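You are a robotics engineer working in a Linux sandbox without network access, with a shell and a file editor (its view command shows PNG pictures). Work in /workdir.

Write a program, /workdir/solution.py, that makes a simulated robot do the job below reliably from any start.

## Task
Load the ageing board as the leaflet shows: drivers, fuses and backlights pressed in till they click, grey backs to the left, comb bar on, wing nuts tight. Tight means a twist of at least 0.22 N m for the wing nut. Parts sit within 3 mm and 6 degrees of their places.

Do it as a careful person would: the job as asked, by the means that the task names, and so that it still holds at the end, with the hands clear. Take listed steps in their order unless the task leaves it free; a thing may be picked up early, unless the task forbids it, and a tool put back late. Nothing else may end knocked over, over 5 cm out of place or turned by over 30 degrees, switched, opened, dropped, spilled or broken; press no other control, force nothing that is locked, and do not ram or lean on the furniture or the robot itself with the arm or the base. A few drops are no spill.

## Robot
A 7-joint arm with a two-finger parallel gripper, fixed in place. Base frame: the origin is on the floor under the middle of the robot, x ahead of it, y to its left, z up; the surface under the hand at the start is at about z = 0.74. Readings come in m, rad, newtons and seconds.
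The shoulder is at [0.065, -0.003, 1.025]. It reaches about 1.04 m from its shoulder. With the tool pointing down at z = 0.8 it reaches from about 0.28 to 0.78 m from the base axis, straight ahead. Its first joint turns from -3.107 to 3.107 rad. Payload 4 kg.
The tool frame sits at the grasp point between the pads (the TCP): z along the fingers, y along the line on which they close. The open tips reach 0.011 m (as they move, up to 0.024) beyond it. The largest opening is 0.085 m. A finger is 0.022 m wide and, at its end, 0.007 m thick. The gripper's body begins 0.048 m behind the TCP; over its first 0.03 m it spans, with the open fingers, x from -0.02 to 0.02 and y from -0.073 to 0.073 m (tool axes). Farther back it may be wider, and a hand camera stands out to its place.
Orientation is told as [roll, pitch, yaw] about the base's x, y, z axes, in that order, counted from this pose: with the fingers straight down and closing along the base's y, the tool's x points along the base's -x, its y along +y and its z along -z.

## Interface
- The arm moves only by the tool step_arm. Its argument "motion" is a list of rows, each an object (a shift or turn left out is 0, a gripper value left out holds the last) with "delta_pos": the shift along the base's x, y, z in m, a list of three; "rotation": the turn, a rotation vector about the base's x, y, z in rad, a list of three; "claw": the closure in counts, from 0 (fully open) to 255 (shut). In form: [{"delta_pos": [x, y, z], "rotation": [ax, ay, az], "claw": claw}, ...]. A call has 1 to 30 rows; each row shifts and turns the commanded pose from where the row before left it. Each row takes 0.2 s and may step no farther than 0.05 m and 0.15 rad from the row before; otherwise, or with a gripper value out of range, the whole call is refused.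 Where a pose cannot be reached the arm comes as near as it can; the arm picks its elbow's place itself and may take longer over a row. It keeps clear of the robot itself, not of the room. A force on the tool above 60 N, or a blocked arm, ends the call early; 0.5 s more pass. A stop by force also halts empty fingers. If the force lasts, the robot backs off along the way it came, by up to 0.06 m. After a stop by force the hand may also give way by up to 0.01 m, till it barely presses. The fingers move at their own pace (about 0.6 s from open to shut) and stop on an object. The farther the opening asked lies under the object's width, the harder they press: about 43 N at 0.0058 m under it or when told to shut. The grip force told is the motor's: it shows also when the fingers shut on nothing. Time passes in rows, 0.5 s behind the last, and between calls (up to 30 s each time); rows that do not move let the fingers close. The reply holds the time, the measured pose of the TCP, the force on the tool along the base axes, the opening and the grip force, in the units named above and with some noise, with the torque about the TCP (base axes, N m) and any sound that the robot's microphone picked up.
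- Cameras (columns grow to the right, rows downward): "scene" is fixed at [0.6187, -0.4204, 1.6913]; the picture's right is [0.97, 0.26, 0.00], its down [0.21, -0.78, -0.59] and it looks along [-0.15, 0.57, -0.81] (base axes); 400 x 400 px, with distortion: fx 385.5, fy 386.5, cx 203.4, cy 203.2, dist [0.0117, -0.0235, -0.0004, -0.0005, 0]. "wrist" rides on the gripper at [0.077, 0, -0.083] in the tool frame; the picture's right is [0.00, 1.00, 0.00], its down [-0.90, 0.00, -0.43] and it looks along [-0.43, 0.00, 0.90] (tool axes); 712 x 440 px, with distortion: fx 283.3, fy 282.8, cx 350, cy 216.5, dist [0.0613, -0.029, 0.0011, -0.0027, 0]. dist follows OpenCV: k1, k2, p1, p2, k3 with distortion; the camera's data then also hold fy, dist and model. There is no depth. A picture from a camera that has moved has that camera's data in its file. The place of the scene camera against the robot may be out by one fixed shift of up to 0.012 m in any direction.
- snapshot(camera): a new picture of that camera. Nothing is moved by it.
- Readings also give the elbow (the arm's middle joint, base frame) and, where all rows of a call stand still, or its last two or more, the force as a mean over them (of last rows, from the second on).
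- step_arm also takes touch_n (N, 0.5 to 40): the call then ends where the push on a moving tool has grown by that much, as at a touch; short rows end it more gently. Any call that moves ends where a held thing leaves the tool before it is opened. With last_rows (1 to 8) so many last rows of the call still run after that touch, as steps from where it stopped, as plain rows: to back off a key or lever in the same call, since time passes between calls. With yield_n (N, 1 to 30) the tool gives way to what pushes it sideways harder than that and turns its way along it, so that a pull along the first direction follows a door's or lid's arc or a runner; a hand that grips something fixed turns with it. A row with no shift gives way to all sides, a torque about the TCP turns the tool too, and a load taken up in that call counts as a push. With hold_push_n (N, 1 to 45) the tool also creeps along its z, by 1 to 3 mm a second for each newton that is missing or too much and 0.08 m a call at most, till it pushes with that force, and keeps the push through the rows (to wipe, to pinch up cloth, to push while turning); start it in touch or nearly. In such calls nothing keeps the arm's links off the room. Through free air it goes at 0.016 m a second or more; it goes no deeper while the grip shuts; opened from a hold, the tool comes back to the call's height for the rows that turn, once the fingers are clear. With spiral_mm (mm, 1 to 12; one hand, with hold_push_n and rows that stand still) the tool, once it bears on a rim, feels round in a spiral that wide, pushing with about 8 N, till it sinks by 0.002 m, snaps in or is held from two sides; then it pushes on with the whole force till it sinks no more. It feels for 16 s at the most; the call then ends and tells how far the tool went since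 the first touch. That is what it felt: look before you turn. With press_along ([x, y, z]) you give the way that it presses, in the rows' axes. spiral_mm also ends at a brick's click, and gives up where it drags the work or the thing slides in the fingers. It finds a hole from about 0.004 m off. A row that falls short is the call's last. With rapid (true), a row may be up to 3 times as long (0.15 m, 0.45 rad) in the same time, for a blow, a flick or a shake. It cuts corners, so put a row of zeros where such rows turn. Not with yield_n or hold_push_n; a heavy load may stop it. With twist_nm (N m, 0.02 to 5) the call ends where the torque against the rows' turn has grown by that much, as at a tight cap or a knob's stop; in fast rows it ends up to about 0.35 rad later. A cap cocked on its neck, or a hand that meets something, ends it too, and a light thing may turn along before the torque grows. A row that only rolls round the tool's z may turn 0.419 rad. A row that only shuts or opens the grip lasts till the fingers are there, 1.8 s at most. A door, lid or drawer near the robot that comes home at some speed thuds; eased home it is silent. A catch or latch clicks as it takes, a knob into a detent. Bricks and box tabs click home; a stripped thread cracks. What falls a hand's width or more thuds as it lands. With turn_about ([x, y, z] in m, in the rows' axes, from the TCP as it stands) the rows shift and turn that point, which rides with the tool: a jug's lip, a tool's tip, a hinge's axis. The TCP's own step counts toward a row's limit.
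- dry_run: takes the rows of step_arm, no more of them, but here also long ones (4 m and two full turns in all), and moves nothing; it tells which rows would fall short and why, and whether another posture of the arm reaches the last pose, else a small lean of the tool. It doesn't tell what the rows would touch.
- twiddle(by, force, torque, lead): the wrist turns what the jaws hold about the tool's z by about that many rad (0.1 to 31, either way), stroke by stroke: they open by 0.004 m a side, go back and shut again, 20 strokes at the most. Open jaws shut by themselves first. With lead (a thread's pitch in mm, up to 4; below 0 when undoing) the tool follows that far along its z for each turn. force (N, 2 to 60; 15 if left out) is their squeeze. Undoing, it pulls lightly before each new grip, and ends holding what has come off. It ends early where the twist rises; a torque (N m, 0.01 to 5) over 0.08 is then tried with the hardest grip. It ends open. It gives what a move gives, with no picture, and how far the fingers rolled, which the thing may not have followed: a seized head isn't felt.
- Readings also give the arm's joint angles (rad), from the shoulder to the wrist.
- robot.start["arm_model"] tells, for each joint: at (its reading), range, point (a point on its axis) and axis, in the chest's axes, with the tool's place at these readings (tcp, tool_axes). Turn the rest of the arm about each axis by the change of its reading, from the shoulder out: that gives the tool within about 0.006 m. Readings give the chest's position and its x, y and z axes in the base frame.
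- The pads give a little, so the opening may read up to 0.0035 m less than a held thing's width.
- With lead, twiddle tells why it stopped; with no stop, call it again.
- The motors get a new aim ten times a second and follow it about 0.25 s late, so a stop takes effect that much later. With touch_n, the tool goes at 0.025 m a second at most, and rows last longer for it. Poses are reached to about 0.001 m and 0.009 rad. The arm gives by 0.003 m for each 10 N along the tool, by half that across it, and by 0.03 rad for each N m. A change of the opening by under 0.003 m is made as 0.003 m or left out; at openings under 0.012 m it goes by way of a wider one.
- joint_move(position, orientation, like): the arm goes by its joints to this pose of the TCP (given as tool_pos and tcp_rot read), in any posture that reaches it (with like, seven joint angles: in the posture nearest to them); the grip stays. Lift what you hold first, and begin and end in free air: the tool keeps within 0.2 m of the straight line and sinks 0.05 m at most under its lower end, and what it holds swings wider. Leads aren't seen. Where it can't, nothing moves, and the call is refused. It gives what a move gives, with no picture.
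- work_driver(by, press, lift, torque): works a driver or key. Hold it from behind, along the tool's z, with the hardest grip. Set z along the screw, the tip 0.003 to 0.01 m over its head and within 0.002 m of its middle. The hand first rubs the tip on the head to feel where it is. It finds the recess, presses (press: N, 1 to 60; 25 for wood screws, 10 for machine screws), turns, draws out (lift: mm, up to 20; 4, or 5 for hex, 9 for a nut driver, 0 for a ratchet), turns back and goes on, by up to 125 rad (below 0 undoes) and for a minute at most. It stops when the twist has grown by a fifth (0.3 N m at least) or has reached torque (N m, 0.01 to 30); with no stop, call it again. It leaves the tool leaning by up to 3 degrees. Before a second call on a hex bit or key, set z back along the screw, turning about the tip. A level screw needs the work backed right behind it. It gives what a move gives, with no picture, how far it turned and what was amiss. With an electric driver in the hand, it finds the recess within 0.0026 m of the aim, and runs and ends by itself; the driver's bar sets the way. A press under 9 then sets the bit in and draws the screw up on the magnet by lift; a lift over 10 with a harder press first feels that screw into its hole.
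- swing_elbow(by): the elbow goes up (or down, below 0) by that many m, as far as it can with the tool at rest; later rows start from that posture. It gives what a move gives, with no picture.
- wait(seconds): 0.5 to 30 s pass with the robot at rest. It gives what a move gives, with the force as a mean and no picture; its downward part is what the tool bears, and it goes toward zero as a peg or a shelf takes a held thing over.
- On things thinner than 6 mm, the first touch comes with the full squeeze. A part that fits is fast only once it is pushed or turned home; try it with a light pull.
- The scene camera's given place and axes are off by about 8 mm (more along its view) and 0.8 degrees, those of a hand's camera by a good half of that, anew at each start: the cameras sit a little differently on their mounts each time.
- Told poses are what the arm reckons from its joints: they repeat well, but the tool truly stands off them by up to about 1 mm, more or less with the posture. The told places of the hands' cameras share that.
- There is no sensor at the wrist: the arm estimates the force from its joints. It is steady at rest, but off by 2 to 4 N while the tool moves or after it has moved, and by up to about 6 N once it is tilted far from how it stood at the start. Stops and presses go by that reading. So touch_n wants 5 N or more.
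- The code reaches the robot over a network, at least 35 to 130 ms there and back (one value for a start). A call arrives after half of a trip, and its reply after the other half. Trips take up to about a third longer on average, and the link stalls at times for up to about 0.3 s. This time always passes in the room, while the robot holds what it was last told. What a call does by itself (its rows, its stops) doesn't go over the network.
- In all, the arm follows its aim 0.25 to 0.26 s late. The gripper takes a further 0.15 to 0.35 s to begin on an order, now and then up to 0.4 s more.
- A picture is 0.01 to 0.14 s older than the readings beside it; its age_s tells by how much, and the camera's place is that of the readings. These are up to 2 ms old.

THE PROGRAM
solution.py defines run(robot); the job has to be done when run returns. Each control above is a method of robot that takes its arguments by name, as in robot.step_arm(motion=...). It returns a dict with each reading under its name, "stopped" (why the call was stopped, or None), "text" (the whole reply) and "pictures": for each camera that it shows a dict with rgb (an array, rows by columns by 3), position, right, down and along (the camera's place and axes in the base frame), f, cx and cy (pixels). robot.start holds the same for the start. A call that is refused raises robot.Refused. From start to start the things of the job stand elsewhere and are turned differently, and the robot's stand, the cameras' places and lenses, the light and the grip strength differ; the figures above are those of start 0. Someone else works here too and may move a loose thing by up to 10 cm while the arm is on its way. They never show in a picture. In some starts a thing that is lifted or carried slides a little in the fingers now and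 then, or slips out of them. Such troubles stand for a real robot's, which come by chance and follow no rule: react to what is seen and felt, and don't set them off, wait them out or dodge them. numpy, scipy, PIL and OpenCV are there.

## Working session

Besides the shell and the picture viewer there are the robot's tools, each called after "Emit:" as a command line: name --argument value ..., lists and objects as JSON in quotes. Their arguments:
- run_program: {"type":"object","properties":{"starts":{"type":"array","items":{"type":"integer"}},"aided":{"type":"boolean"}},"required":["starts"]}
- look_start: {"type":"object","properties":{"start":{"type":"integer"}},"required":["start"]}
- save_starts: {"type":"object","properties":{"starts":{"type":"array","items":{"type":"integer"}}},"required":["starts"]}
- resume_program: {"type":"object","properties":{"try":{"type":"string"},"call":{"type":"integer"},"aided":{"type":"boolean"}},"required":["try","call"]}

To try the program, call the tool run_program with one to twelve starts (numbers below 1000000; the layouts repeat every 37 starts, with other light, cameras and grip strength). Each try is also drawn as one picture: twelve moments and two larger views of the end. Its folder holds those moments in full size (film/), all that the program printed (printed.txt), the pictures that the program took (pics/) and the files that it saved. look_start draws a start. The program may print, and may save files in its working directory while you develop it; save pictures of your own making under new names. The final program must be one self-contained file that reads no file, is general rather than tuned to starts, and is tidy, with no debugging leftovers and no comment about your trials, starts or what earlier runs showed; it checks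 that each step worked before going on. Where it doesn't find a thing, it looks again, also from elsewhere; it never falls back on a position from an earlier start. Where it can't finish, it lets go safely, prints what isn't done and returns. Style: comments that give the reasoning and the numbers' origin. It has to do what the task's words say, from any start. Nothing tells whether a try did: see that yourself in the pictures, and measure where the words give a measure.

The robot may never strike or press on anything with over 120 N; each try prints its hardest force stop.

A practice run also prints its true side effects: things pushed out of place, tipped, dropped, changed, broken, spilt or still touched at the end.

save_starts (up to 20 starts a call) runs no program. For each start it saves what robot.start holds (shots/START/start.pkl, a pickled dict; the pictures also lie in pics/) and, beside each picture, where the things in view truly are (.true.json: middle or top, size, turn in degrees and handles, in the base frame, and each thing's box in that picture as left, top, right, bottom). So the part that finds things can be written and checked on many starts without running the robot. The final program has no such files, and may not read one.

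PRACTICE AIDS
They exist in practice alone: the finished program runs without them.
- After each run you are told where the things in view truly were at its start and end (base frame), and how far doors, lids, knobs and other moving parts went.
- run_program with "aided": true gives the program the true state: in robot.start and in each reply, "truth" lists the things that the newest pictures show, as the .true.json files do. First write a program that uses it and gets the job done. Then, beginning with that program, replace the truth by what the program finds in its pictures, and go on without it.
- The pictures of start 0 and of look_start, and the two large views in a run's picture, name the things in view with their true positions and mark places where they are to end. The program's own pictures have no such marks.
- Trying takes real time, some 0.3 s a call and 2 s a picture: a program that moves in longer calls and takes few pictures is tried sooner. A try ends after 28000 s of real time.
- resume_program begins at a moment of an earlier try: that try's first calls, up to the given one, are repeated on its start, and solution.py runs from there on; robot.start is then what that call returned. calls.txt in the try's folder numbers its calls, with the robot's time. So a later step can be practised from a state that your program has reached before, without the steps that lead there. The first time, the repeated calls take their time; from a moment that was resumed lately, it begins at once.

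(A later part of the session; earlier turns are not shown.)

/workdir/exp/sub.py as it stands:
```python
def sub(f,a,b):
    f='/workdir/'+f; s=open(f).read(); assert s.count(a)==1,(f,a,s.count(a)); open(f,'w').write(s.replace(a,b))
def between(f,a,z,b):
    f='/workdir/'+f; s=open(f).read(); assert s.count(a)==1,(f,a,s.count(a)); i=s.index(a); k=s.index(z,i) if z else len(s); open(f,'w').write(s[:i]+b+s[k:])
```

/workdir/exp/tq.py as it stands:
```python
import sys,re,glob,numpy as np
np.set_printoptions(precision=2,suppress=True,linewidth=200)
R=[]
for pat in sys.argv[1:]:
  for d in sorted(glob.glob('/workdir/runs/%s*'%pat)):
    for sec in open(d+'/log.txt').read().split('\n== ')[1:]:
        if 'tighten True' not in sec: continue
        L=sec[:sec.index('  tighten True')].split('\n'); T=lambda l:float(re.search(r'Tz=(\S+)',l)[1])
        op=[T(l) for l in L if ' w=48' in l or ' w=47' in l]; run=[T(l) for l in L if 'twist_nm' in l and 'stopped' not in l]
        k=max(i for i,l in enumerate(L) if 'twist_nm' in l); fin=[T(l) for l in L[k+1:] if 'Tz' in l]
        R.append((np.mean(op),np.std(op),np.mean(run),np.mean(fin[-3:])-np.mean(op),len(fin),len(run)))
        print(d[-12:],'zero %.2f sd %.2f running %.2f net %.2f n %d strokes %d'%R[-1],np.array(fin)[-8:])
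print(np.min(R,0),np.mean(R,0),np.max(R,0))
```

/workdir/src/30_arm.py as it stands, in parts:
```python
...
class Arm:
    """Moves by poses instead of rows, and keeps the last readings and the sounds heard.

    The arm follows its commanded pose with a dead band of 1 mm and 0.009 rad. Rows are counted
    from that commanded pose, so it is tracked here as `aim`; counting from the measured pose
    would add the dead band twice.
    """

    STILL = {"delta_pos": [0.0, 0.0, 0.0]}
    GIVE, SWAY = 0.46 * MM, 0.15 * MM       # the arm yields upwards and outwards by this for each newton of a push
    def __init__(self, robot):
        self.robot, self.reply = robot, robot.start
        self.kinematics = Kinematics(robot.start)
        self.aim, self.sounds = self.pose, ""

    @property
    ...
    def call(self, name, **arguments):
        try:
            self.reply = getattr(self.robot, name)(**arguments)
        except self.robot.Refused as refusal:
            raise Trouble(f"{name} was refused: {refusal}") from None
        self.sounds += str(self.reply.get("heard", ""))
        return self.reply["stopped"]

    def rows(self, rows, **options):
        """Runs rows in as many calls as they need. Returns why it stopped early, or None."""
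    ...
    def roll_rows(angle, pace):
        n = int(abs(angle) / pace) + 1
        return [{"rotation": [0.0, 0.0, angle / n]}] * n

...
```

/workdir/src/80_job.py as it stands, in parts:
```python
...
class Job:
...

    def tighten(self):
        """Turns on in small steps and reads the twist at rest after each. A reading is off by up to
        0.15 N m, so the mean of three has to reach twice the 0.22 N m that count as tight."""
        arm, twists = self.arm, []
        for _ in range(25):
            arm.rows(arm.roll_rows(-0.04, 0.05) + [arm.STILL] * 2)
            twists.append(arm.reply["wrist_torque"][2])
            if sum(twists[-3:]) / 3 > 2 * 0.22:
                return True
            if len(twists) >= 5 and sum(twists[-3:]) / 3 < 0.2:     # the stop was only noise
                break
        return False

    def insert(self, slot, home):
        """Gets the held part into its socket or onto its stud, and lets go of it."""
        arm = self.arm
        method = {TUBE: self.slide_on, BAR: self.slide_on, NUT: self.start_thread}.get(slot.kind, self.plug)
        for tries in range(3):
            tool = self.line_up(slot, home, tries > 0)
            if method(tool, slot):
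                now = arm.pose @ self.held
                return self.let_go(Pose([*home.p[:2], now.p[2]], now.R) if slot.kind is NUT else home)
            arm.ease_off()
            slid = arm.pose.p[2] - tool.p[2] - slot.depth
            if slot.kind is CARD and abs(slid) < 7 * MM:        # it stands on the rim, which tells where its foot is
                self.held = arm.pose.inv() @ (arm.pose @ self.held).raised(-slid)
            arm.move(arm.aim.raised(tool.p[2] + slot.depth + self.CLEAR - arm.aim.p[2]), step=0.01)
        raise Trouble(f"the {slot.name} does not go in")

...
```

```bash
cd /workdir && python exp/tq.py '036' ; cat exp/dbg.py; d=$(ls -d runs/036* | head -1); echo $d; grep -n "tighten True" $d/log.txt; awk '/== .*nut/{c++} c==1' $d/log.txt | cut -c1-220 | tail -80
```

```text
036_start148 zero -0.06 sd 0.06 running -0.05 net 0.56 n 10 strokes 12 [0.26 0.33 0.36 0.29 0.29 0.45 0.57 0.47]
036_start148 zero -0.11 sd 0.08 running -0.10 net 0.64 n 4 strokes 12 [0.13 0.28 0.49 0.83]
036_start149 zero 0.31 sd 0.08 running 0.32 net 0.29 n 3 strokes 12 [0.51 0.6  0.68]
036_start149 zero 0.33 sd 0.06 running 0.32 net 0.36 n 3 strokes 11 [0.59 0.73 0.75]
036_start150 zero 0.12 sd 0.09 running 0.19 net 0.32 n 4 strokes 11 [0.33 0.38 0.47 0.48]
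036_start150 zero 0.17 sd 0.07 running 0.18 net 0.33 n 3 strokes 11 [0.58 0.47 0.43]
036_start151 zero 0.04 sd 0.15 running 0.06 net 0.48 n 5 strokes 11 [0.17 0.28 0.5  0.48 0.56]
036_start151 zero 0.02 sd 0.08 running 0.03 net 0.51 n 8 strokes 11 [0.18 0.2  0.46 0.37 0.29 0.27 0.65 0.69]
036_start152 zero -0.05 sd 0.06 running -0.08 net 0.52 n 15 strokes 12 [0.26 0.32 0.17 0.24 0.44 0.4  0.47 0.52]
036_start152 zero -0.01 sd 0.09 running -0.02 net 0.48 n 4 strokes 11 [0.2  0.49 0.46 0.46]
036_start153 zero -0.08 sd 0.09 running -0.06 net 0.57 n 5 strokes 12 [0.26 0.32 0.39 0.53 0.54]
036_start153 zero -0.11 sd 0.08 running -0.09 net 0.64 n 7 strokes 12 [-0.02  0.14  0.19  0.15  0.45  0.5   0.65]
036_start154 zero 0.11 sd 0.11 running 0.09 net 0.37 n 8 strokes 12 [0.31 0.22 0.14 0.32 0.41 0.56 0.34 0.53]
036_start154 zero 0.11 sd 0.09 running 0.15 net 0.37 n 8 strokes 12 [0.48 0.39 0.18 0.14 0.32 0.45 0.4  0.58]
036_start155 zero -0.06 sd 0.06 running -0.09 net 0.50 n 5 strokes 12 [0.14 0.31 0.34 0.37 0.62]
036_start155 zero -0.09 sd 0.06 running -0.07 net 0.57 n 11 strokes 11 [0.19 0.26 0.48 0.33 0.41 0.44 0.34 0.68]
036_start156 zero -0.14 sd 0.11 running -0.20 net 0.68 n 5 strokes 12 [0.22 0.25 0.44 0.62 0.57]
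036_start156 zero -0.13 sd 0.10 running -0.10 net 0.61 n 9 strokes 11 [-0.02  0.23  0.28  0.27  0.38  0.39  0.5   0.54]
036_start157 zero -0.06 sd 0.16 running -0.00 net 0.55 n 9 strokes 11 [0.2  0.33 0.28 0.43 0.38 0.37 0.51 0.58]
036_start157 zero -0.02 sd 0.11 running -0.01 net 0.50 n 5 strokes 12 [0.03 0.12 0.37 0.41 0.66]
036_start158 zero -0.17 sd 0.10 running -0.12 net 0.69 n 6 strokes 12 [0.08 0.16 0.3  0.34 0.59 0.64]
036_start158 zero -0.17 sd 0.07 running -0.13 net 0.64 n 10 strokes 11 [0.17 0.3  0.29 0.38 0.17 0.59 0.42 0.4 ]
036_start159 zero -0.03 sd 0.08 running -0.04 net 0.53 n 15 strokes 12 [0.37 0.24 0.47 0.46 0.39 0.45 0.48 0.58]
036_start159 zero 0.00 sd 0.08 running -0.02 net 0.44 n 8 strokes 11 [0.25 0.13 0.28 0.41 0.4  0.32 0.54 0.47]
[-0.17  0.06 -0.2   0.29  3.   11.  ] [-0.    0.09  0.01  0.51  7.08 11.54] [ 0.33  0.16  0.32  0.69 15.   12.  ]


# ---- development logging (not part of the final program)
import pickle, time, traceback
np.set_printoptions(suppress=True, precision=2, linewidth=200)
_F=open('log.txt','w'); LOG=[]; _N=[0]; _T0=time.process_time(); JOB=[None]
def note(*a):
    _F.write(' '.join(map(str,a))+'\n'); _F.flush()
def pp(P): return 'None' if P is None else '%s %s'%(np.round(P.p*1e3,1),np.round(Rotation.from_matrix(P.R).as_euler('ZYX',degrees=True),1))
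import warnings; warnings.filterwarnings('ignore',message='Gimbal')
def _st(o):
    if isinstance(o,Pose): return ('Pose',o.p,o.R)
    return o
_call=Arm.call
def _dbg(self,name,**a):
    s=_call(self,name,**a); r=self.reply; _N[0]+=1
    if name=='swing_elbow': note('    #%d swing q=%s'%(_N[0],self.joints)); return s
    known=('mean force','time_s','tool_pos','tcp_rot','contact_force','wrist_torque','width','grasp_force','joint angles','elbow','chest','joints allow')
    extra=[l[:200] for l in r['text'].split('\n') if not l.startswith(known+('stops so far',))]
    extra=[('touch' if 'changed by as much as was asked' in l else l) for l in extra]
    e=(self.pose.p-self.aim.p)*1e3; er=turn_between(self.aim.R,self.pose.R)/DEG
    note('    #%d %s%s t=%.0f p=%s e=%s er=%s F=%s Tz=%s w=%.1f'%(_N[0],len(a['motion']) if 'motion' in a else name,{k:v for k,v in a.items() if k not in('motion','position','orientation','like','press_along')} or '',r['time_s'],np.round(np.array(r['tool_pos'])*1e3,1),e.round(1),er.round(1),self.force,r['wrist_torque'][2],r['width']*1e3),extra or '')
    return s
Arm.call=_dbg
class _Rob:
    def __init__(s,r): s._r=r
    def __getattr__(s,k): return getattr(s._r,k)
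    def snapshot(s,**k):
        r=s._r.snapshot(**k); _N[0]+=1; s.truth=r.get('truth'); return r
_shoot=Eyes.shoot
def _sh(self):
    v=_shoot(self); v.n=_N[0]; v.truth=self.arm.robot.truth
    b=self.bench; j=JOB[0]
    LOG.append(dict(n=v.n,gain=self.gain,mount=_st(self.mount),tool=_st(self.arm.pose),width=self.arm.width,truth=v.truth,q=self.arm.reply['joint angles'],
        fix=[_st(x) for x in (b.board,b.plate,b.rack,b.leaflet)],table=b.table,rim=b.rim and b.rim.points[b.rim.vertices],zones=b.zone_colours,specks=(b.specks.astype('f4'),b.speck_colours.astype('i1')),
        parts=[(p.kind.name,p.colour,_st(p.pose),p.fitted) for p in b.parts],held=(j.part.kind.name,_st(j.held)) if j.part else None))
    note('    #%d picture'%v.n)
    return v
Eyes.shoot=_sh
WORD={'driver':'driver','fuse':'fuse','backlight':'backlight','spacer tube':'tube','comb bar':'comb','wing nut':'nut'}
def vs(view,kind,pose):
    ts=[t for t in (view.truth or []) if WORD[kind.name] in t['name']]
    if not ts or pose is None: return ''
    t=min(ts,key=lambda t:np.linalg.norm(np.array(t['centre'])-pose(kind.middle)))
    return 'TRUTH %s d=%s tilt %s/%.0f yaw %s'%(t['name'][IN_VIEW],((np.array(t['centre'])-pose(kind.middle))*1e3).round(1),t['tilt'],pose.tilt/DEG,t['yaw'])
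def _wrap(cls,name,after=None,before=None):
    f=getattr(cls,name)
    def g(*a,**k):
        if before: note(before(*a,**k))
        t=time.process_time()
        try: r=f(*a,**k)
        except Trouble as e:
            note('  !! %s.%s: %r'%(cls.__name__,name,e)); raise
        if after: note(after(r,*a,**k),'(%.1fs)'%(time.process_time()-t))
        return r
    setattr(cls,name,g)
_wrap(Bench,'calibrate',lambda r,s,v,h:'CAL mount %s board %s'%(pp(r),pp(s.board)))
_wrap(Eyes,'survey',lambda r,s:'SURVEY %s specks %d cards %s'%([pp(s.bench.board.inv()@x) for x in (s.bench.plate,s.bench.rack,s.bench.leaflet)],len(s.bench.specks),[p.colour[0]+('' if p.pose.y@s.bench.board.x<0 else '!') for p in s.bench.parts if p.kind is CARD]))
_wrap(Eyes,'match',lambda r,s,v,im,p,g,h=():'  match #%d %s %s g=%d n=%d score %.2f %s %s'%(v[0].n,p.colour,p.kind.name,len(g),len(h),r[0],pp(r[1]),vs(v[-1],p.kind,r[1])))
_wrap(Eyes,'examine',before=lambda s,p,pt,*a,**k:'  examine for %s %s at %s'%(p.colour,p.kind.name,(pt*1e3).round()))
_wrap(Eyes,'refit',lambda r,s,v,p,*a,**k:'  refit #%d %s share %.2f moved %s rot %s %s'%(v.n,p.kind.name,r[1],((r[0](p.kind.middle)-p.middle)*1e3).round(1),(turn_between(p.pose.R,r[0].R)/DEG).round(1),vs(v,p.kind,r[0])))
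_wrap(Eyes,'board_near',lambda r,s,v,slot,l:'  board_near #%d d=%s'%(v.n,(((r@slot.pose).p-(s.bench.board@slot.pose).p)*1e3).round(1)))
_wrap(Eyes,'in_hand',lambda r,s,v,k,h,f,pr=False:'  in_hand #%d foot d(tool)=%s rot %s share %s %s'%(v.n,((r.p-h.p)*1e3).round(1),(turn_between(h.R,r.R)/DEG).round(1),'%.2f/%.2f'%(_SH[0],max(_SH)) if _SH else '',vs(v,k,s.arm.pose@r)),before=lambda *a:_SH.clear() or '    #in')
_SH=[]; _fp=fit_pose
def fit_pose(*a,**k):
    r=_fp(*a,**k); _SH.append(r[1]); return r
def _plan(r,s,ch):
    if r is None: return '  plan NONE %s'%pp(s.part.pose)
    g,end=r; ish=np.allclose(end.p,s.home.p); a=s.part.pose@g.hand; b=end@g.hand
    return '  plan %s w=%.0f/%.0f d=%.1f yaw %.0f lean %.0f roll %.0f -> %s yaw %.0f lean %.0f at %s tilt %.0f'%(s.kind.name,g.width*1e3,g.opening*1e3,g.depth*1e3,wrap(stance(a)[0]-bearing(a.p))/DEG,stance(a)[1]/DEG,np.arcsin(a.y[2])/DEG,'HOME' if ish else 'stage',wrap(stance(b)[0]-bearing(b.p))/DEG,stance(b)[1]/DEG,(end.p*1e3).round(),end.tilt/DEG)
_wrap(Planner,'plan',_plan)
_wrap(Job,'load',before=lambda s,slot:'== %s'%slot.name)
_wrap(Job,'pick'); _wrap(Job,'insert'); _wrap(Job,'secure'); _wrap(Mover,'go')
_wrap(Job,'line_up',lambda r,s,*a:'  line_up tool home %s'%(r.p*1e3).round(1))
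for _m in ('plug','slide_on','start_thread'): _wrap(Job,_m,lambda r,s,tool,slot:'  seat %s %s d=%s'%(slot.name,r,((s.arm.pose.p-tool.p)*1e3).round(1)))
_init=Job.__init__
def _ji(self,robot):
    _init(self,_Rob(robot)); JOB[0]=self
Job.__init__=_ji
_run=run
def run(robot):
    try: _run(robot)
    except Exception:
        note(traceback.format_exc()); print(traceback.format_exc()[-200:])
    note('END cpu %.0f'%(time.process_time()-_T0))
    pickle.dump(LOG,open('log.pkl','wb'))
_wrap(Eyes,'feel_board',lambda r,s:'FEEL %s %.1f'%(r,s.bench.board.p[2]*1e3))
_wrap(Job,'recover',lambda r,s,p:'  recovered likely %s'%pp(p.likely))
_wrap(Job,'set_down')
_wrap(Job,'tighten',lambda r,s:'  tighten %s'%r)
_wrap(Job,'push_home',lambda r,s,p:'  push_home %s'%s.clicked())
_wrap(Job,'load',lambda r,s,slot:'  loaded' if r else 'FAILED %s'%slot.name)
_wrap(Planner,'shove',lambda r,s:'  drag '+str(r and (pp(r[0]),(r[1]*1e3).round())))
_wrap(Job,'shove')
_wrap(Bench,'enter',lambda r,s,p,pose:'  ENTER %s %s %s'%(p.colour,p.kind.name,pp(pose)))
_wrap(Arm,'push',lambda r,s,f:'  push %d F=%s %s'%(f,s.force,'CLICK' if 'snap' in s.sounds else ''))
_print=print
def print(*a):
    note('PRINT',*a)
    if not a[0].startswith('At the'): _print(*a)
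_wrap(Mover,'touch',lambda r,s,*a:'  touch %.1f'%(r*1e3))
_wrap(Mover,'unwind',before=lambda s:'  UNWIND %s'%s.arm.joints)
_wrap(Job,'sink',lambda r,s,tool,*a:'  sink %s d=%s'%(r,((s.arm.pose.p-tool.p)*1e3).round(1)))
def _tb(name):
    f=getattr(Job,name)
    def g(s):
        try: return f(s)
        except Trouble: raise
        except Exception: note('CRASH',traceback.format_exc()); raise
    setattr(Job,name,g)
for _m in ('work','put_back','withdraw'): _tb(_m)
_wrap(Planner,'blocker',lambda r,s:'  blocker %s'%(r and pp(r.pose)))
_wrap(Job,'put_aside',lambda r,s,t:'  put_aside %s %s'%(r,pp(t.pose)))
runs/036_start148
965:  tighten True (0.0s)
1131:  tighten True (0.0s)
    #582 swing q=[ 0.97  0.59  0.39  1.47 -0.23  1.13 -2.28]
    #583 10 t=1053 p=[437.2 348.5 921.9] e=[ 0.3 -0.4 -0.1] er=[-0.1  0.1  0. ] F=[-1.72  0.1   0.15] Tz=-0.02 w=48.1 
    #584 10 t=1055 p=[436.6 352.2 917.8] e=[-0.4 -0.1  0.8] er=[-0.1 -0.1 -0.3] F=[-0.69 -0.06  0.6 ] Tz=-0.14 w=48.1 
    #585 5 t=1057 p=[436.8 352.6 892.5] e=[-0.2  0.3  0.5] er=[-0.1 -0.1 -0.3] F=[-0.8  -0.58  1.68] Tz=-0.19 w=48.1 
    #586 2 t=1058 p=[436.8 352.3 892.7] e=[-0.2 -0.1  0.6] er=[-0.2 -0.1 -0.2] F=[-0.72 -1.09  1.67] Tz=-0.18 w=16.0 
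    #587 2{'twist_nm': 0.3} t=1059 p=[436.8 352.3 892.6] e=[-0.2 -0.1  0.5] er=[-0.1  0.1  0.2] F=[-1.  -1.3  2.1] Tz=-0.06 w=16.0 
    #588 2 t=1061 p=[436.8 352.3 892.6] e=[-0.2 -0.1  0.5] er=[-0.1  0.1  0.2] F=[-1.24 -1.03  2.16] Tz=-0.09 w=47.5 
    #589 8 t=1064 p=[437.4 352.4 891.9] e=[ 0.4  0.  -0.2] er=[ 0.1 -0.2 -0.2] F=[-0.4 -0.7  1.2] Tz=-0.06 w=47.5 
    #590 4 t=1066 p=[436.9 352.4 891.4] e=[-0.1  0.1 -0. ] er=[ 0.2 -0.2 -0.1] F=[-1.92 -0.12  0.27] Tz=-0.04 w=47.5 
    #591 2 t=1068 p=[436.7 352.1 891.5] e=[-0.3 -0.2  0.1] er=[ 0.1 -0.1 -0.1] F=[-2.04 -0.51  0.8 ] Tz=-0.09 w=16.0 
    #592 23{'twist_nm': 0.3} t=1074 p=[437.1 352.  890.8] e=[ 0.1 -0.3 -0.6] er=[-0.1  0.3  0.1] F=[-1.3  0.5 -2.8] Tz=-0.07 w=16.0 
    #593 2 t=1076 p=[437.2 352.1 891.7] e=[ 0.2 -0.2  0.3] er=[-0.1  0.3  0.1] F=[-1.52 -0.47 -1.43] Tz=-0.13 w=48.1 
    #594 8 t=1079 p=[437.4 352.4 892.1] e=[0.4 0.1 0.7] er=[ 0.1  0.1 -0.1] F=[-1.3 -1.5  2.1] Tz=-0.09 w=48.1 
    #595 4 t=1081 p=[436.9 352.6 891.6] e=[-0.1  0.3  0.8] er=[ 0.1 -0.  -0.1] F=[-1.11 -1.28  0.77] Tz=-0.04 w=48.1 
    #596 2 t=1083 p=[436.8 352.2 891.6] e=[-0.2 -0.2  0.7] er=[-0.   0.  -0.1] F=[-0.88 -1.78  0.73] Tz=-0.07 w=16.0 
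    #597 23{'twist_nm': 0.3} t=1088 p=[436.8 352.  890.8] e=[-0.2 -0.4 -0.1] er=[ 0.1  0.2 -0.2] F=[-2.1 -1.5  2. ] Tz=0.07 w=16.0 
    #598 2 t=1090 p=[436.8 352.  890.9] e=[-0.2 -0.4 -0. ] er=[ 0.1  0.2 -0.2] F=[-2.17 -1.63  1.99] Tz=0.04 w=48.1 
    #599 8 t=1094 p=[436.9 351.9 891.7] e=[-0.1 -0.5  0.8] er=[ 0.1 -0.2 -0.1] F=[-2.  -0.3  0.3] Tz=-0.08 w=48.1 
    #600 4 t=1095 p=[437.1 352.3 890. ] e=[ 0.1 -0.  -0.2] er=[ 0.  -0.3 -0.4] F=[-1.7  -0.56  0.04] Tz=-0.06 w=47.5 
    #601 2 t=1096 p=[437.  352.2 890. ] e=[-0.  -0.1 -0.1] er=[ 0.  -0.2 -0.3] F=[-1.95 -0.81  0.1 ] Tz=-0.03 w=16.0 
    #602 23{'twist_nm': 0.3} t=1102 p=[436.6 352.  889.5] e=[-0.4 -0.3 -0.6] er=[0.1 0.2 0. ] F=[-0.8 -0.9  1.6] Tz=0.0 w=16.0 
    #603 2 t=1103 p=[436.8 352.3 890.4] e=[-0.2 -0.   0.3] er=[ 0.1  0.2 -0.1] F=[-1.21 -0.71 -0.26] Tz=-0.01 w=47.5 
    #604 8 t=1106 p=[437.4 352.2 890. ] e=[ 0.4 -0.1 -0.1] er=[ 0.1 -0.1  0.2] F=[-0.5 -0.8  0.6] Tz=-0.05 w=47.5 
    #605 4 t=1108 p=[437.4 352.1 889.9] e=[ 0.4 -0.2  0.4] er=[ 0.1 -0.1  0. ] F=[-0.45 -0.79  0.63] Tz=-0.05 w=47.5 
    #606 2 t=1110 p=[437.3 352.  890. ] e=[ 0.2 -0.3  0.4] er=[ 0.1 -0.1  0. ] F=[-0.44 -1.03  0.64] Tz=-0.06 w=16.0 
    #607 23{'twist_nm': 0.3} t=1115 p=[436.6 352.4 889.6] e=[-0.5  0.1 -0. ] er=[-0.   0.2 -0.3] F=[-3.7 -1.2 -0.6] Tz=-0.04 w=16.0 
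    #608 2 t=1116 p=[436.5 352.4 889.6] e=[-0.6  0.1 -0. ] er=[ 0.1 -0.3 -0.3] F=[-1.48 -0.06 -0.55] Tz=-0.1 w=48.1 
    #609 8 t=1120 p=[437.2 351.9 890.2] e=[ 0.1 -0.4  0.6] er=[-0.2 -0.   0.2] F=[-1.9 -1.5  0.1] Tz=-0.17 w=47.5 
    #610 4 t=1122 p=[436.8 351.8 888.8] e=[-0.2 -0.5 -0.1] er=[-0.1  0.   0. ] F=[-1.16 -0.86 -0.48] Tz=-0.14 w=47.5 
    #611 2 t=1123 p=[436.9 352.1 888.8] e=[-0.1 -0.1 -0.1] er=[-0.  -0.1  0. ] F=[-0.69 -0.24 -0.12] Tz=-0.15 w=16.0 
    #612 23{'twist_nm': 0.3} t=1131 p=[436.8 352.2 888.3] e=[-0.2 -0.  -0.6] er=[-0.1  0.  -0.3] F=[-0.5 -0.4  0.1] Tz=-0.03 w=16.0 
    #613 2 t=1133 p=[436.8 352.1 888.7] e=[-0.2 -0.1 -0.2] er=[-0.1  0.  -0.3] F=[-0.81 -0.7  -1.02] Tz=-0.08 w=47.5 
    #614 8 t=1137 p=[437.  352.5 889. ] e=[0.  0.3 0.1] er=[-0.   0.1 -0.1] F=[ 0.5 -1.1  0.1] Tz=-0.03 w=47.5 
    #615 4 t=1138 p=[437.1 352.1 888.2] e=[ 0.1 -0.2 -0.1] er=[-0.1  0.1 -0.2] F=[ 0.21 -0.94  1.18] Tz=-0.04 w=47.5 
    #616 2 t=1140 p=[437.1 352.  888.2] e=[ 0.1 -0.3 -0.1] er=[-0.1  0.1 -0.2] F=[ 0.11 -1.37  1.4 ] Tz=-0.06 w=16.0 
    #617 23{'twist_nm': 0.3} t=1146 p=[436.8 352.2 887.6] e=[-0.2 -0.1 -0.7] er=[0.  0.1 0.1] F=[-0.2 -1.1  0.7] Tz=-0.04 w=16.0 
    #618 2 t=1148 p=[436.6 352.  888.4] e=[-0.4 -0.3  0.1] er=[0.  0.1 0.1] F=[-0.59  0.46 -1.08] Tz=0.01 w=47.5 
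    #619 8 t=1152 p=[436.8 352.  888.7] e=[-0.2 -0.3  0.4] er=[ 0.2  0.2 -0.1] F=[-1.1  0.5  1.2] Tz=-0.06 w=47.5 
    #620 4 t=1153 p=[436.6 352.  887.5] e=[-0.4 -0.3 -0.2] er=[ 0.2  0.2 -0.2] F=[-1.08  1.07  1.07] Tz=-0.05 w=47.5 
    #621 2 t=1155 p=[436.6 352.1 887.5] e=[-0.3 -0.2 -0.1] er=[ 0.2  0.1 -0.2] F=[-0.95  1.21  1.  ] Tz=-0.04 w=16.0 
    #622 23{'twist_nm': 0.3} t=1161 p=[437.2 352.  886.8] e=[ 0.3 -0.3 -0.8] er=[-0.2 -0.  -0.2] F=[-1.4  0.2  0.4] Tz=-0.09 w=16.0 
    #623 2 t=1163 p=[437.1 352.1 887.7] e=[ 0.2 -0.2  0.1] er=[-0.2 -0.  -0.2] F=[-2.51  0.59  0.85] Tz=-0.17 w=47.5 
    #624 8 t=1166 p=[437.  352.1 887.9] e=[ 0.1 -0.2  0.3] er=[0.  0.1 0.2] F=[-0.5 -0.7  0.1] Tz=-0.09 w=47.5 
    #625 4 t=1168 p=[436.8 352.4 886.9] e=[-0.2  0.1 -0.1] er=[ 0.2  0.2 -0.1] F=[-0.37 -0.11  0.27] Tz=0.05 w=47.5 
    #626 2 t=1169 p=[436.9 352.4 887.3] e=[-0.1  0.1  0.3] er=[-0.3  0.1 -0.1] F=[-1.11  0.31  0.45] Tz=-0.06 w=16.0 
    #627 23{'twist_nm': 0.3} t=1175 p=[437.  352.  886.8] e=[ 0.  -0.3 -0.2] er=[ 0.2 -0.   0. ] F=[-1.1 -0.7  0.7] Tz=-0.03 w=16.0 
    #628 2 t=1177 p=[437.2 352.2 887.3] e=[ 0.2 -0.1  0.3] er=[ 0.2 -0.   0. ] F=[-2.01 -0.21 -0.77] Tz=0.02 w=47.5 
    #629 8 t=1181 p=[437.  352.5 887.2] e=[0.  0.2 0.2] er=[0.1 0.  0. ] F=[-1.4 -1.2  0.4] Tz=-0.04 w=47.5 
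    #630 4 t=1182 p=[437.  352.3 887.2] e=[-0.  -0.   0.8] er=[ 0.   0.1 -0.2] F=[-1.22 -1.2   0.55] Tz=-0.07 w=47.5 
    #631 2 t=1184 p=[436.9 352.1 886.8] e=[-0.1 -0.2  0.2] er=[ 0.   0.1 -0.2] F=[-1.82 -1.39  0.96] Tz=-0.08 w=16.0 
    #632 23{'twist_nm': 0.3} t=1190 p=[436.8 352.1 886.3] e=[-0.2 -0.2 -0.3] er=[-0.   0.1 -0.1] F=[-0.3  0.3  0.3] Tz=-0.12 w=16.0 
    #633 2 t=1192 p=[436.7 352.3 886.8] e=[-0.3 -0.   0.2] er=[-0.   0.1 -0.1] F=[-1.06 -1.1  -0.23] Tz=-0.07 w=47.5 
    #634 8 t=1196 p=[437.1 352.3 886.9] e=[ 0.1 -0.   0.3] er=[0.  0.1 0.4] F=[-2.2  0.1  0.8] Tz=-0.02 w=47.5 
    #635 4 t=1197 p=[436.9 352.5 885.4] e=[-0.1  0.2 -0.4] er=[0.  0.1 0.2] F=[-1.48  0.56  1.19] Tz=0.0 w=47.5 
    #636 2 t=1199 p=[436.8 352.2 885.4] e=[-0.2 -0.2 -0.3] er=[-0.1  0.1  0.2] F=[-1.44  0.09  1.57] Tz=0.0 w=16.0 
    #637 23{'twist_nm': 0.3} t=1205 p=[437.  352.2 884.7] e=[ 0.  -0.2 -1. ] er=[0.3 0.2 0. ] F=[-1.4 -2.  -1.7] Tz=-0.16 w=15.7 
    #638 2 t=1207 p=[437.3 352.7 885.8] e=[0.3 0.3 0.1] er=[0.3 0.2 0. ] F=[-1.14 -0.85 -0.77] Tz=-0.09 w=47.5 
    #639 8 t=1211 p=[437.2 352.5 886. ] e=[0.2 0.1 0.3] er=[0.  0.1 0.1] F=[-0.7 -0.9 -0.1] Tz=-0.14 w=47.5 
    #640 4 t=1212 p=[437.2 352.5 886.1] e=[0.2 0.2 0.9] er=[0.  0.1 0. ] F=[-0.96 -0.12 -0.07] Tz=-0.14 w=47.5 
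    #641 2 t=1214 p=[436.8 352.4 885.5] e=[-0.2  0.   0.2] er=[-0.2  0.1  0. ] F=[-1.97 -0.2   0.47] Tz=-0.09 w=15.7 
    #642 23{'twist_nm': 0.3} t=1220 p=[436.8 352.3 884.8] e=[-0.2 -0.1 -0.5] er=[ 0.   0.1 -0.2] F=[-2.8  0.2  0.1] Tz=-0.04 w=15.1 
    #643 2 t=1222 p=[436.9 352.5 885.3] e=[-0.1  0.1 -0. ] er=[ 0.   0.1 -0.2] F=[-0.71  0.27 -0.62] Tz=-0.01 w=48.1 
    #644 8 t=1225 p=[437.  352.6 885.3] e=[-0.   0.2 -0. ] er=[ 0.   0.1 -0.1] F=[-1.7 -1.6  0.4] Tz=-0.17 w=48.1 
    #645 4 t=1227 p=[437.2 352.5 885.3] e=[0.2 0.2 0.3] er=[-0.   0.  -0.4] F=[-1.69 -1.68  0.46] Tz=-0.16 w=48.1 
    #646 2 t=1228 p=[437.  352.2 885.3] e=[-0.  -0.2  0.2] er=[ 0.   0.1 -0. ] F=[-0.9  -1.26  0.54] Tz=-0.19 w=15.1 
    #647 23{'twist_nm': 0.3} t=1230 p=[436.8 352.5 885.2] e=[-0.2  0.1  0.1] er=[  0.2   0.2 137.8] F=[-1.2 -1.3 -0.2] Tz=-0.18 w=14.8 ['stopped in row 6: the torque grew by the amount asked; the commanded pose is now th
    #648 3 t=1232 p=[436.8 352.4 885.2] e=[ 0.  -0.1  0. ] er=[-0.  -0.   0.6] F=[-1.64 -1.58  0.96] Tz=0.24 w=15.1 
    #649 3 t=1233 p=[436.8 352.4 885.2] e=[ 0.  -0.1  0. ] er=[ 0.  -0.   0.6] F=[ 0.24 -0.79  0.34] Tz=0.25 w=15.1 
    #650 3 t=1234 p=[436.8 352.4 885.2] e=[ 0.  -0.1  0. ] er=[ 0.  -0.1  0.8] F=[ 1.18 -0.74 -0.41] Tz=0.26 w=15.1 
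    #651 3 t=1235 p=[436.8 352.4 885.2] e=[ 0.  -0.1  0. ] er=[ 0.  -0.   0.9] F=[ 1.12 -0.83  0.26] Tz=0.33 w=15.1 
    #652 3 t=1236 p=[436.8 352.4 885.2] e=[ 0.  -0.1  0. ] er=[ 0.  -0.1  1. ] F=[-0.22 -0.53  0.54] Tz=0.36 w=15.1 
    #653 3 t=1238 p=[436.8 352.3 885.2] e=[ 0.  -0.2  0. ] er=[ 0.  -0.1  0.7] F=[-1.51  0.04  0.43] Tz=0.29 w=15.1 
    #654 3 t=1239 p=[436.8 352.3 885.2] e=[ 0.  -0.2  0. ] er=[ 0.1 -0.1  1. ] F=[-0.92  0.47 -0.57] Tz=0.29 w=15.1 
    #655 3 t=1240 p=[436.8 352.3 885.2] e=[ 0.  -0.2  0. ] er=[ 0.1 -0.1  1. ] F=[-0.75  0.19  0.31] Tz=0.45 w=15.1 
    #656 3 t=1241 p=[436.8 352.3 885.2] e=[ 0.  -0.2  0. ] er=[ 0.1 -0.1  1.1] F=[-1.42  1.12 -0.36] Tz=0.57 w=15.1 
    #657 3 t=1242 p=[436.8 352.3 885.2] e=[ 0.  -0.2  0. ] er=[ 0.1 -0.2  1.3] F=[-1.17  0.96  0.26] Tz=0.47 w=15.1 
  tighten True (0.0s)
    #658 2 t=1244 p=[436.8 352.3 885.3] e=[ 0.  -0.2  0.1] er=[ 0.1 -0.2  0.1] F=[-1.7   0.22 -0.21] Tz=-0.08 w=48.4 
    #659 6 t=1246 p=[436.9 352.3 920.1] e=[-0.  -0.2 -0.1] er=[ 0.1 -0.2  0.1] F=[ 0.41 -0.38 -1.15] Tz=-0.14 w=48.4 
  loaded (19.2s)
```

```bash
cd /workdir && cat > /tmp/e.py <<'EOF'
exec(open('/workdir/exp/sub.py').read())
sub('30_arm','''        self.aim, self.sounds = self.pose, ""
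''','''        self.aim, self.sounds, self.twists = self.pose, "", []
''')
sub('30_arm','''        self.sounds += str(self.reply.get("heard", ""))
''','''        self.sounds += str(self.reply.get("heard", ""))
        self.twists.append(self.reply["wrist_torque"][2])
''')
sub('30_arm','keeps the last readings and the sounds heard.','keeps the last readings, the sounds heard and the twists felt.')
between('80_job','    def tighten(self):','    def insert(','''    def tighten(self):
        """Turns on in small steps and reads the twist at rest after each. The readings have no true zero,
        so they count from those of the last dozen strokes, when the nut ran free. They scatter by 0.1 N m,
        so the mean of three has to reach twice the 0.22 N m that count as tight."""
        arm, zero = self.arm, np.median(self.arm.twists[-60:])
        for step in range(1, 26):
            arm.rows(arm.roll_rows(-0.04, 0.05) + [arm.STILL] * 2)
            twist = np.mean(arm.twists[-3:]) - zero
            if step >= 3 and twist > 2 * 0.22:
                return True
            if step >= 5 and twist < 0.15:      # the stop was only noise
                break
        return False

''')
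EOF
cat exp/sub.py; python /tmp/e.py; sed -n '/def tighten/,/def insert/p' src/80_job.py
```

```text
def sub(f,a,b):
    f='/workdir/'+f; s=open(f).read(); assert s.count(a)==1,(f,a,s.count(a)); open(f,'w').write(s.replace(a,b))
def between(f,a,z,b):
    f='/workdir/'+f; s=open(f).read(); assert s.count(a)==1,(f,a,s.count(a)); i=s.index(a); k=s.index(z,i) if z else len(s); open(f,'w').write(s[:i]+b+s[k:])
    def tighten(self):
        """Turns on in small steps and reads the twist at rest after each. A reading is off by up to
        0.15 N m, so the mean of three has to reach twice the 0.22 N m that count as tight."""
        arm, twists = self.arm, []
        for _ in range(25):
            arm.rows(arm.roll_rows(-0.04, 0.05) + [arm.STILL] * 2)
            twists.append(arm.reply["wrist_torque"][2])
            if sum(twists[-3:]) / 3 > 2 * 0.22:
                return True
            if len(twists) >= 5 and sum(twists[-3:]) / 3 < 0.2:     # the stop was only noise
                break
        return False

    def insert(self, slot, home):Traceback (most recent call last):
  File "/tmp/e.py", line 2, in <module>
    sub('30_arm','''        self.aim, self.sounds = self.pose, ""
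    ~~~^^^^^^^^^^^^^^^^^^^^^^^^^^^^^^^^^^^^^^^^^^^^^^^^^^^^^^^^^^
    ''','''        self.aim, self.sounds, self.twists = self.pose, "", []
    ^^^^^^^^^^^^^^^^^^^^^^^^^^^^^^^^^^^^^^^^^^^^^^^^^^^^^^^^^^^^^^^^^^^^^
    ''')
    ^^^^
  File "<string>", line 2, in sub
FileNotFoundError: [Errno 2] No such file or directory: '/workdir/30_arm'
```

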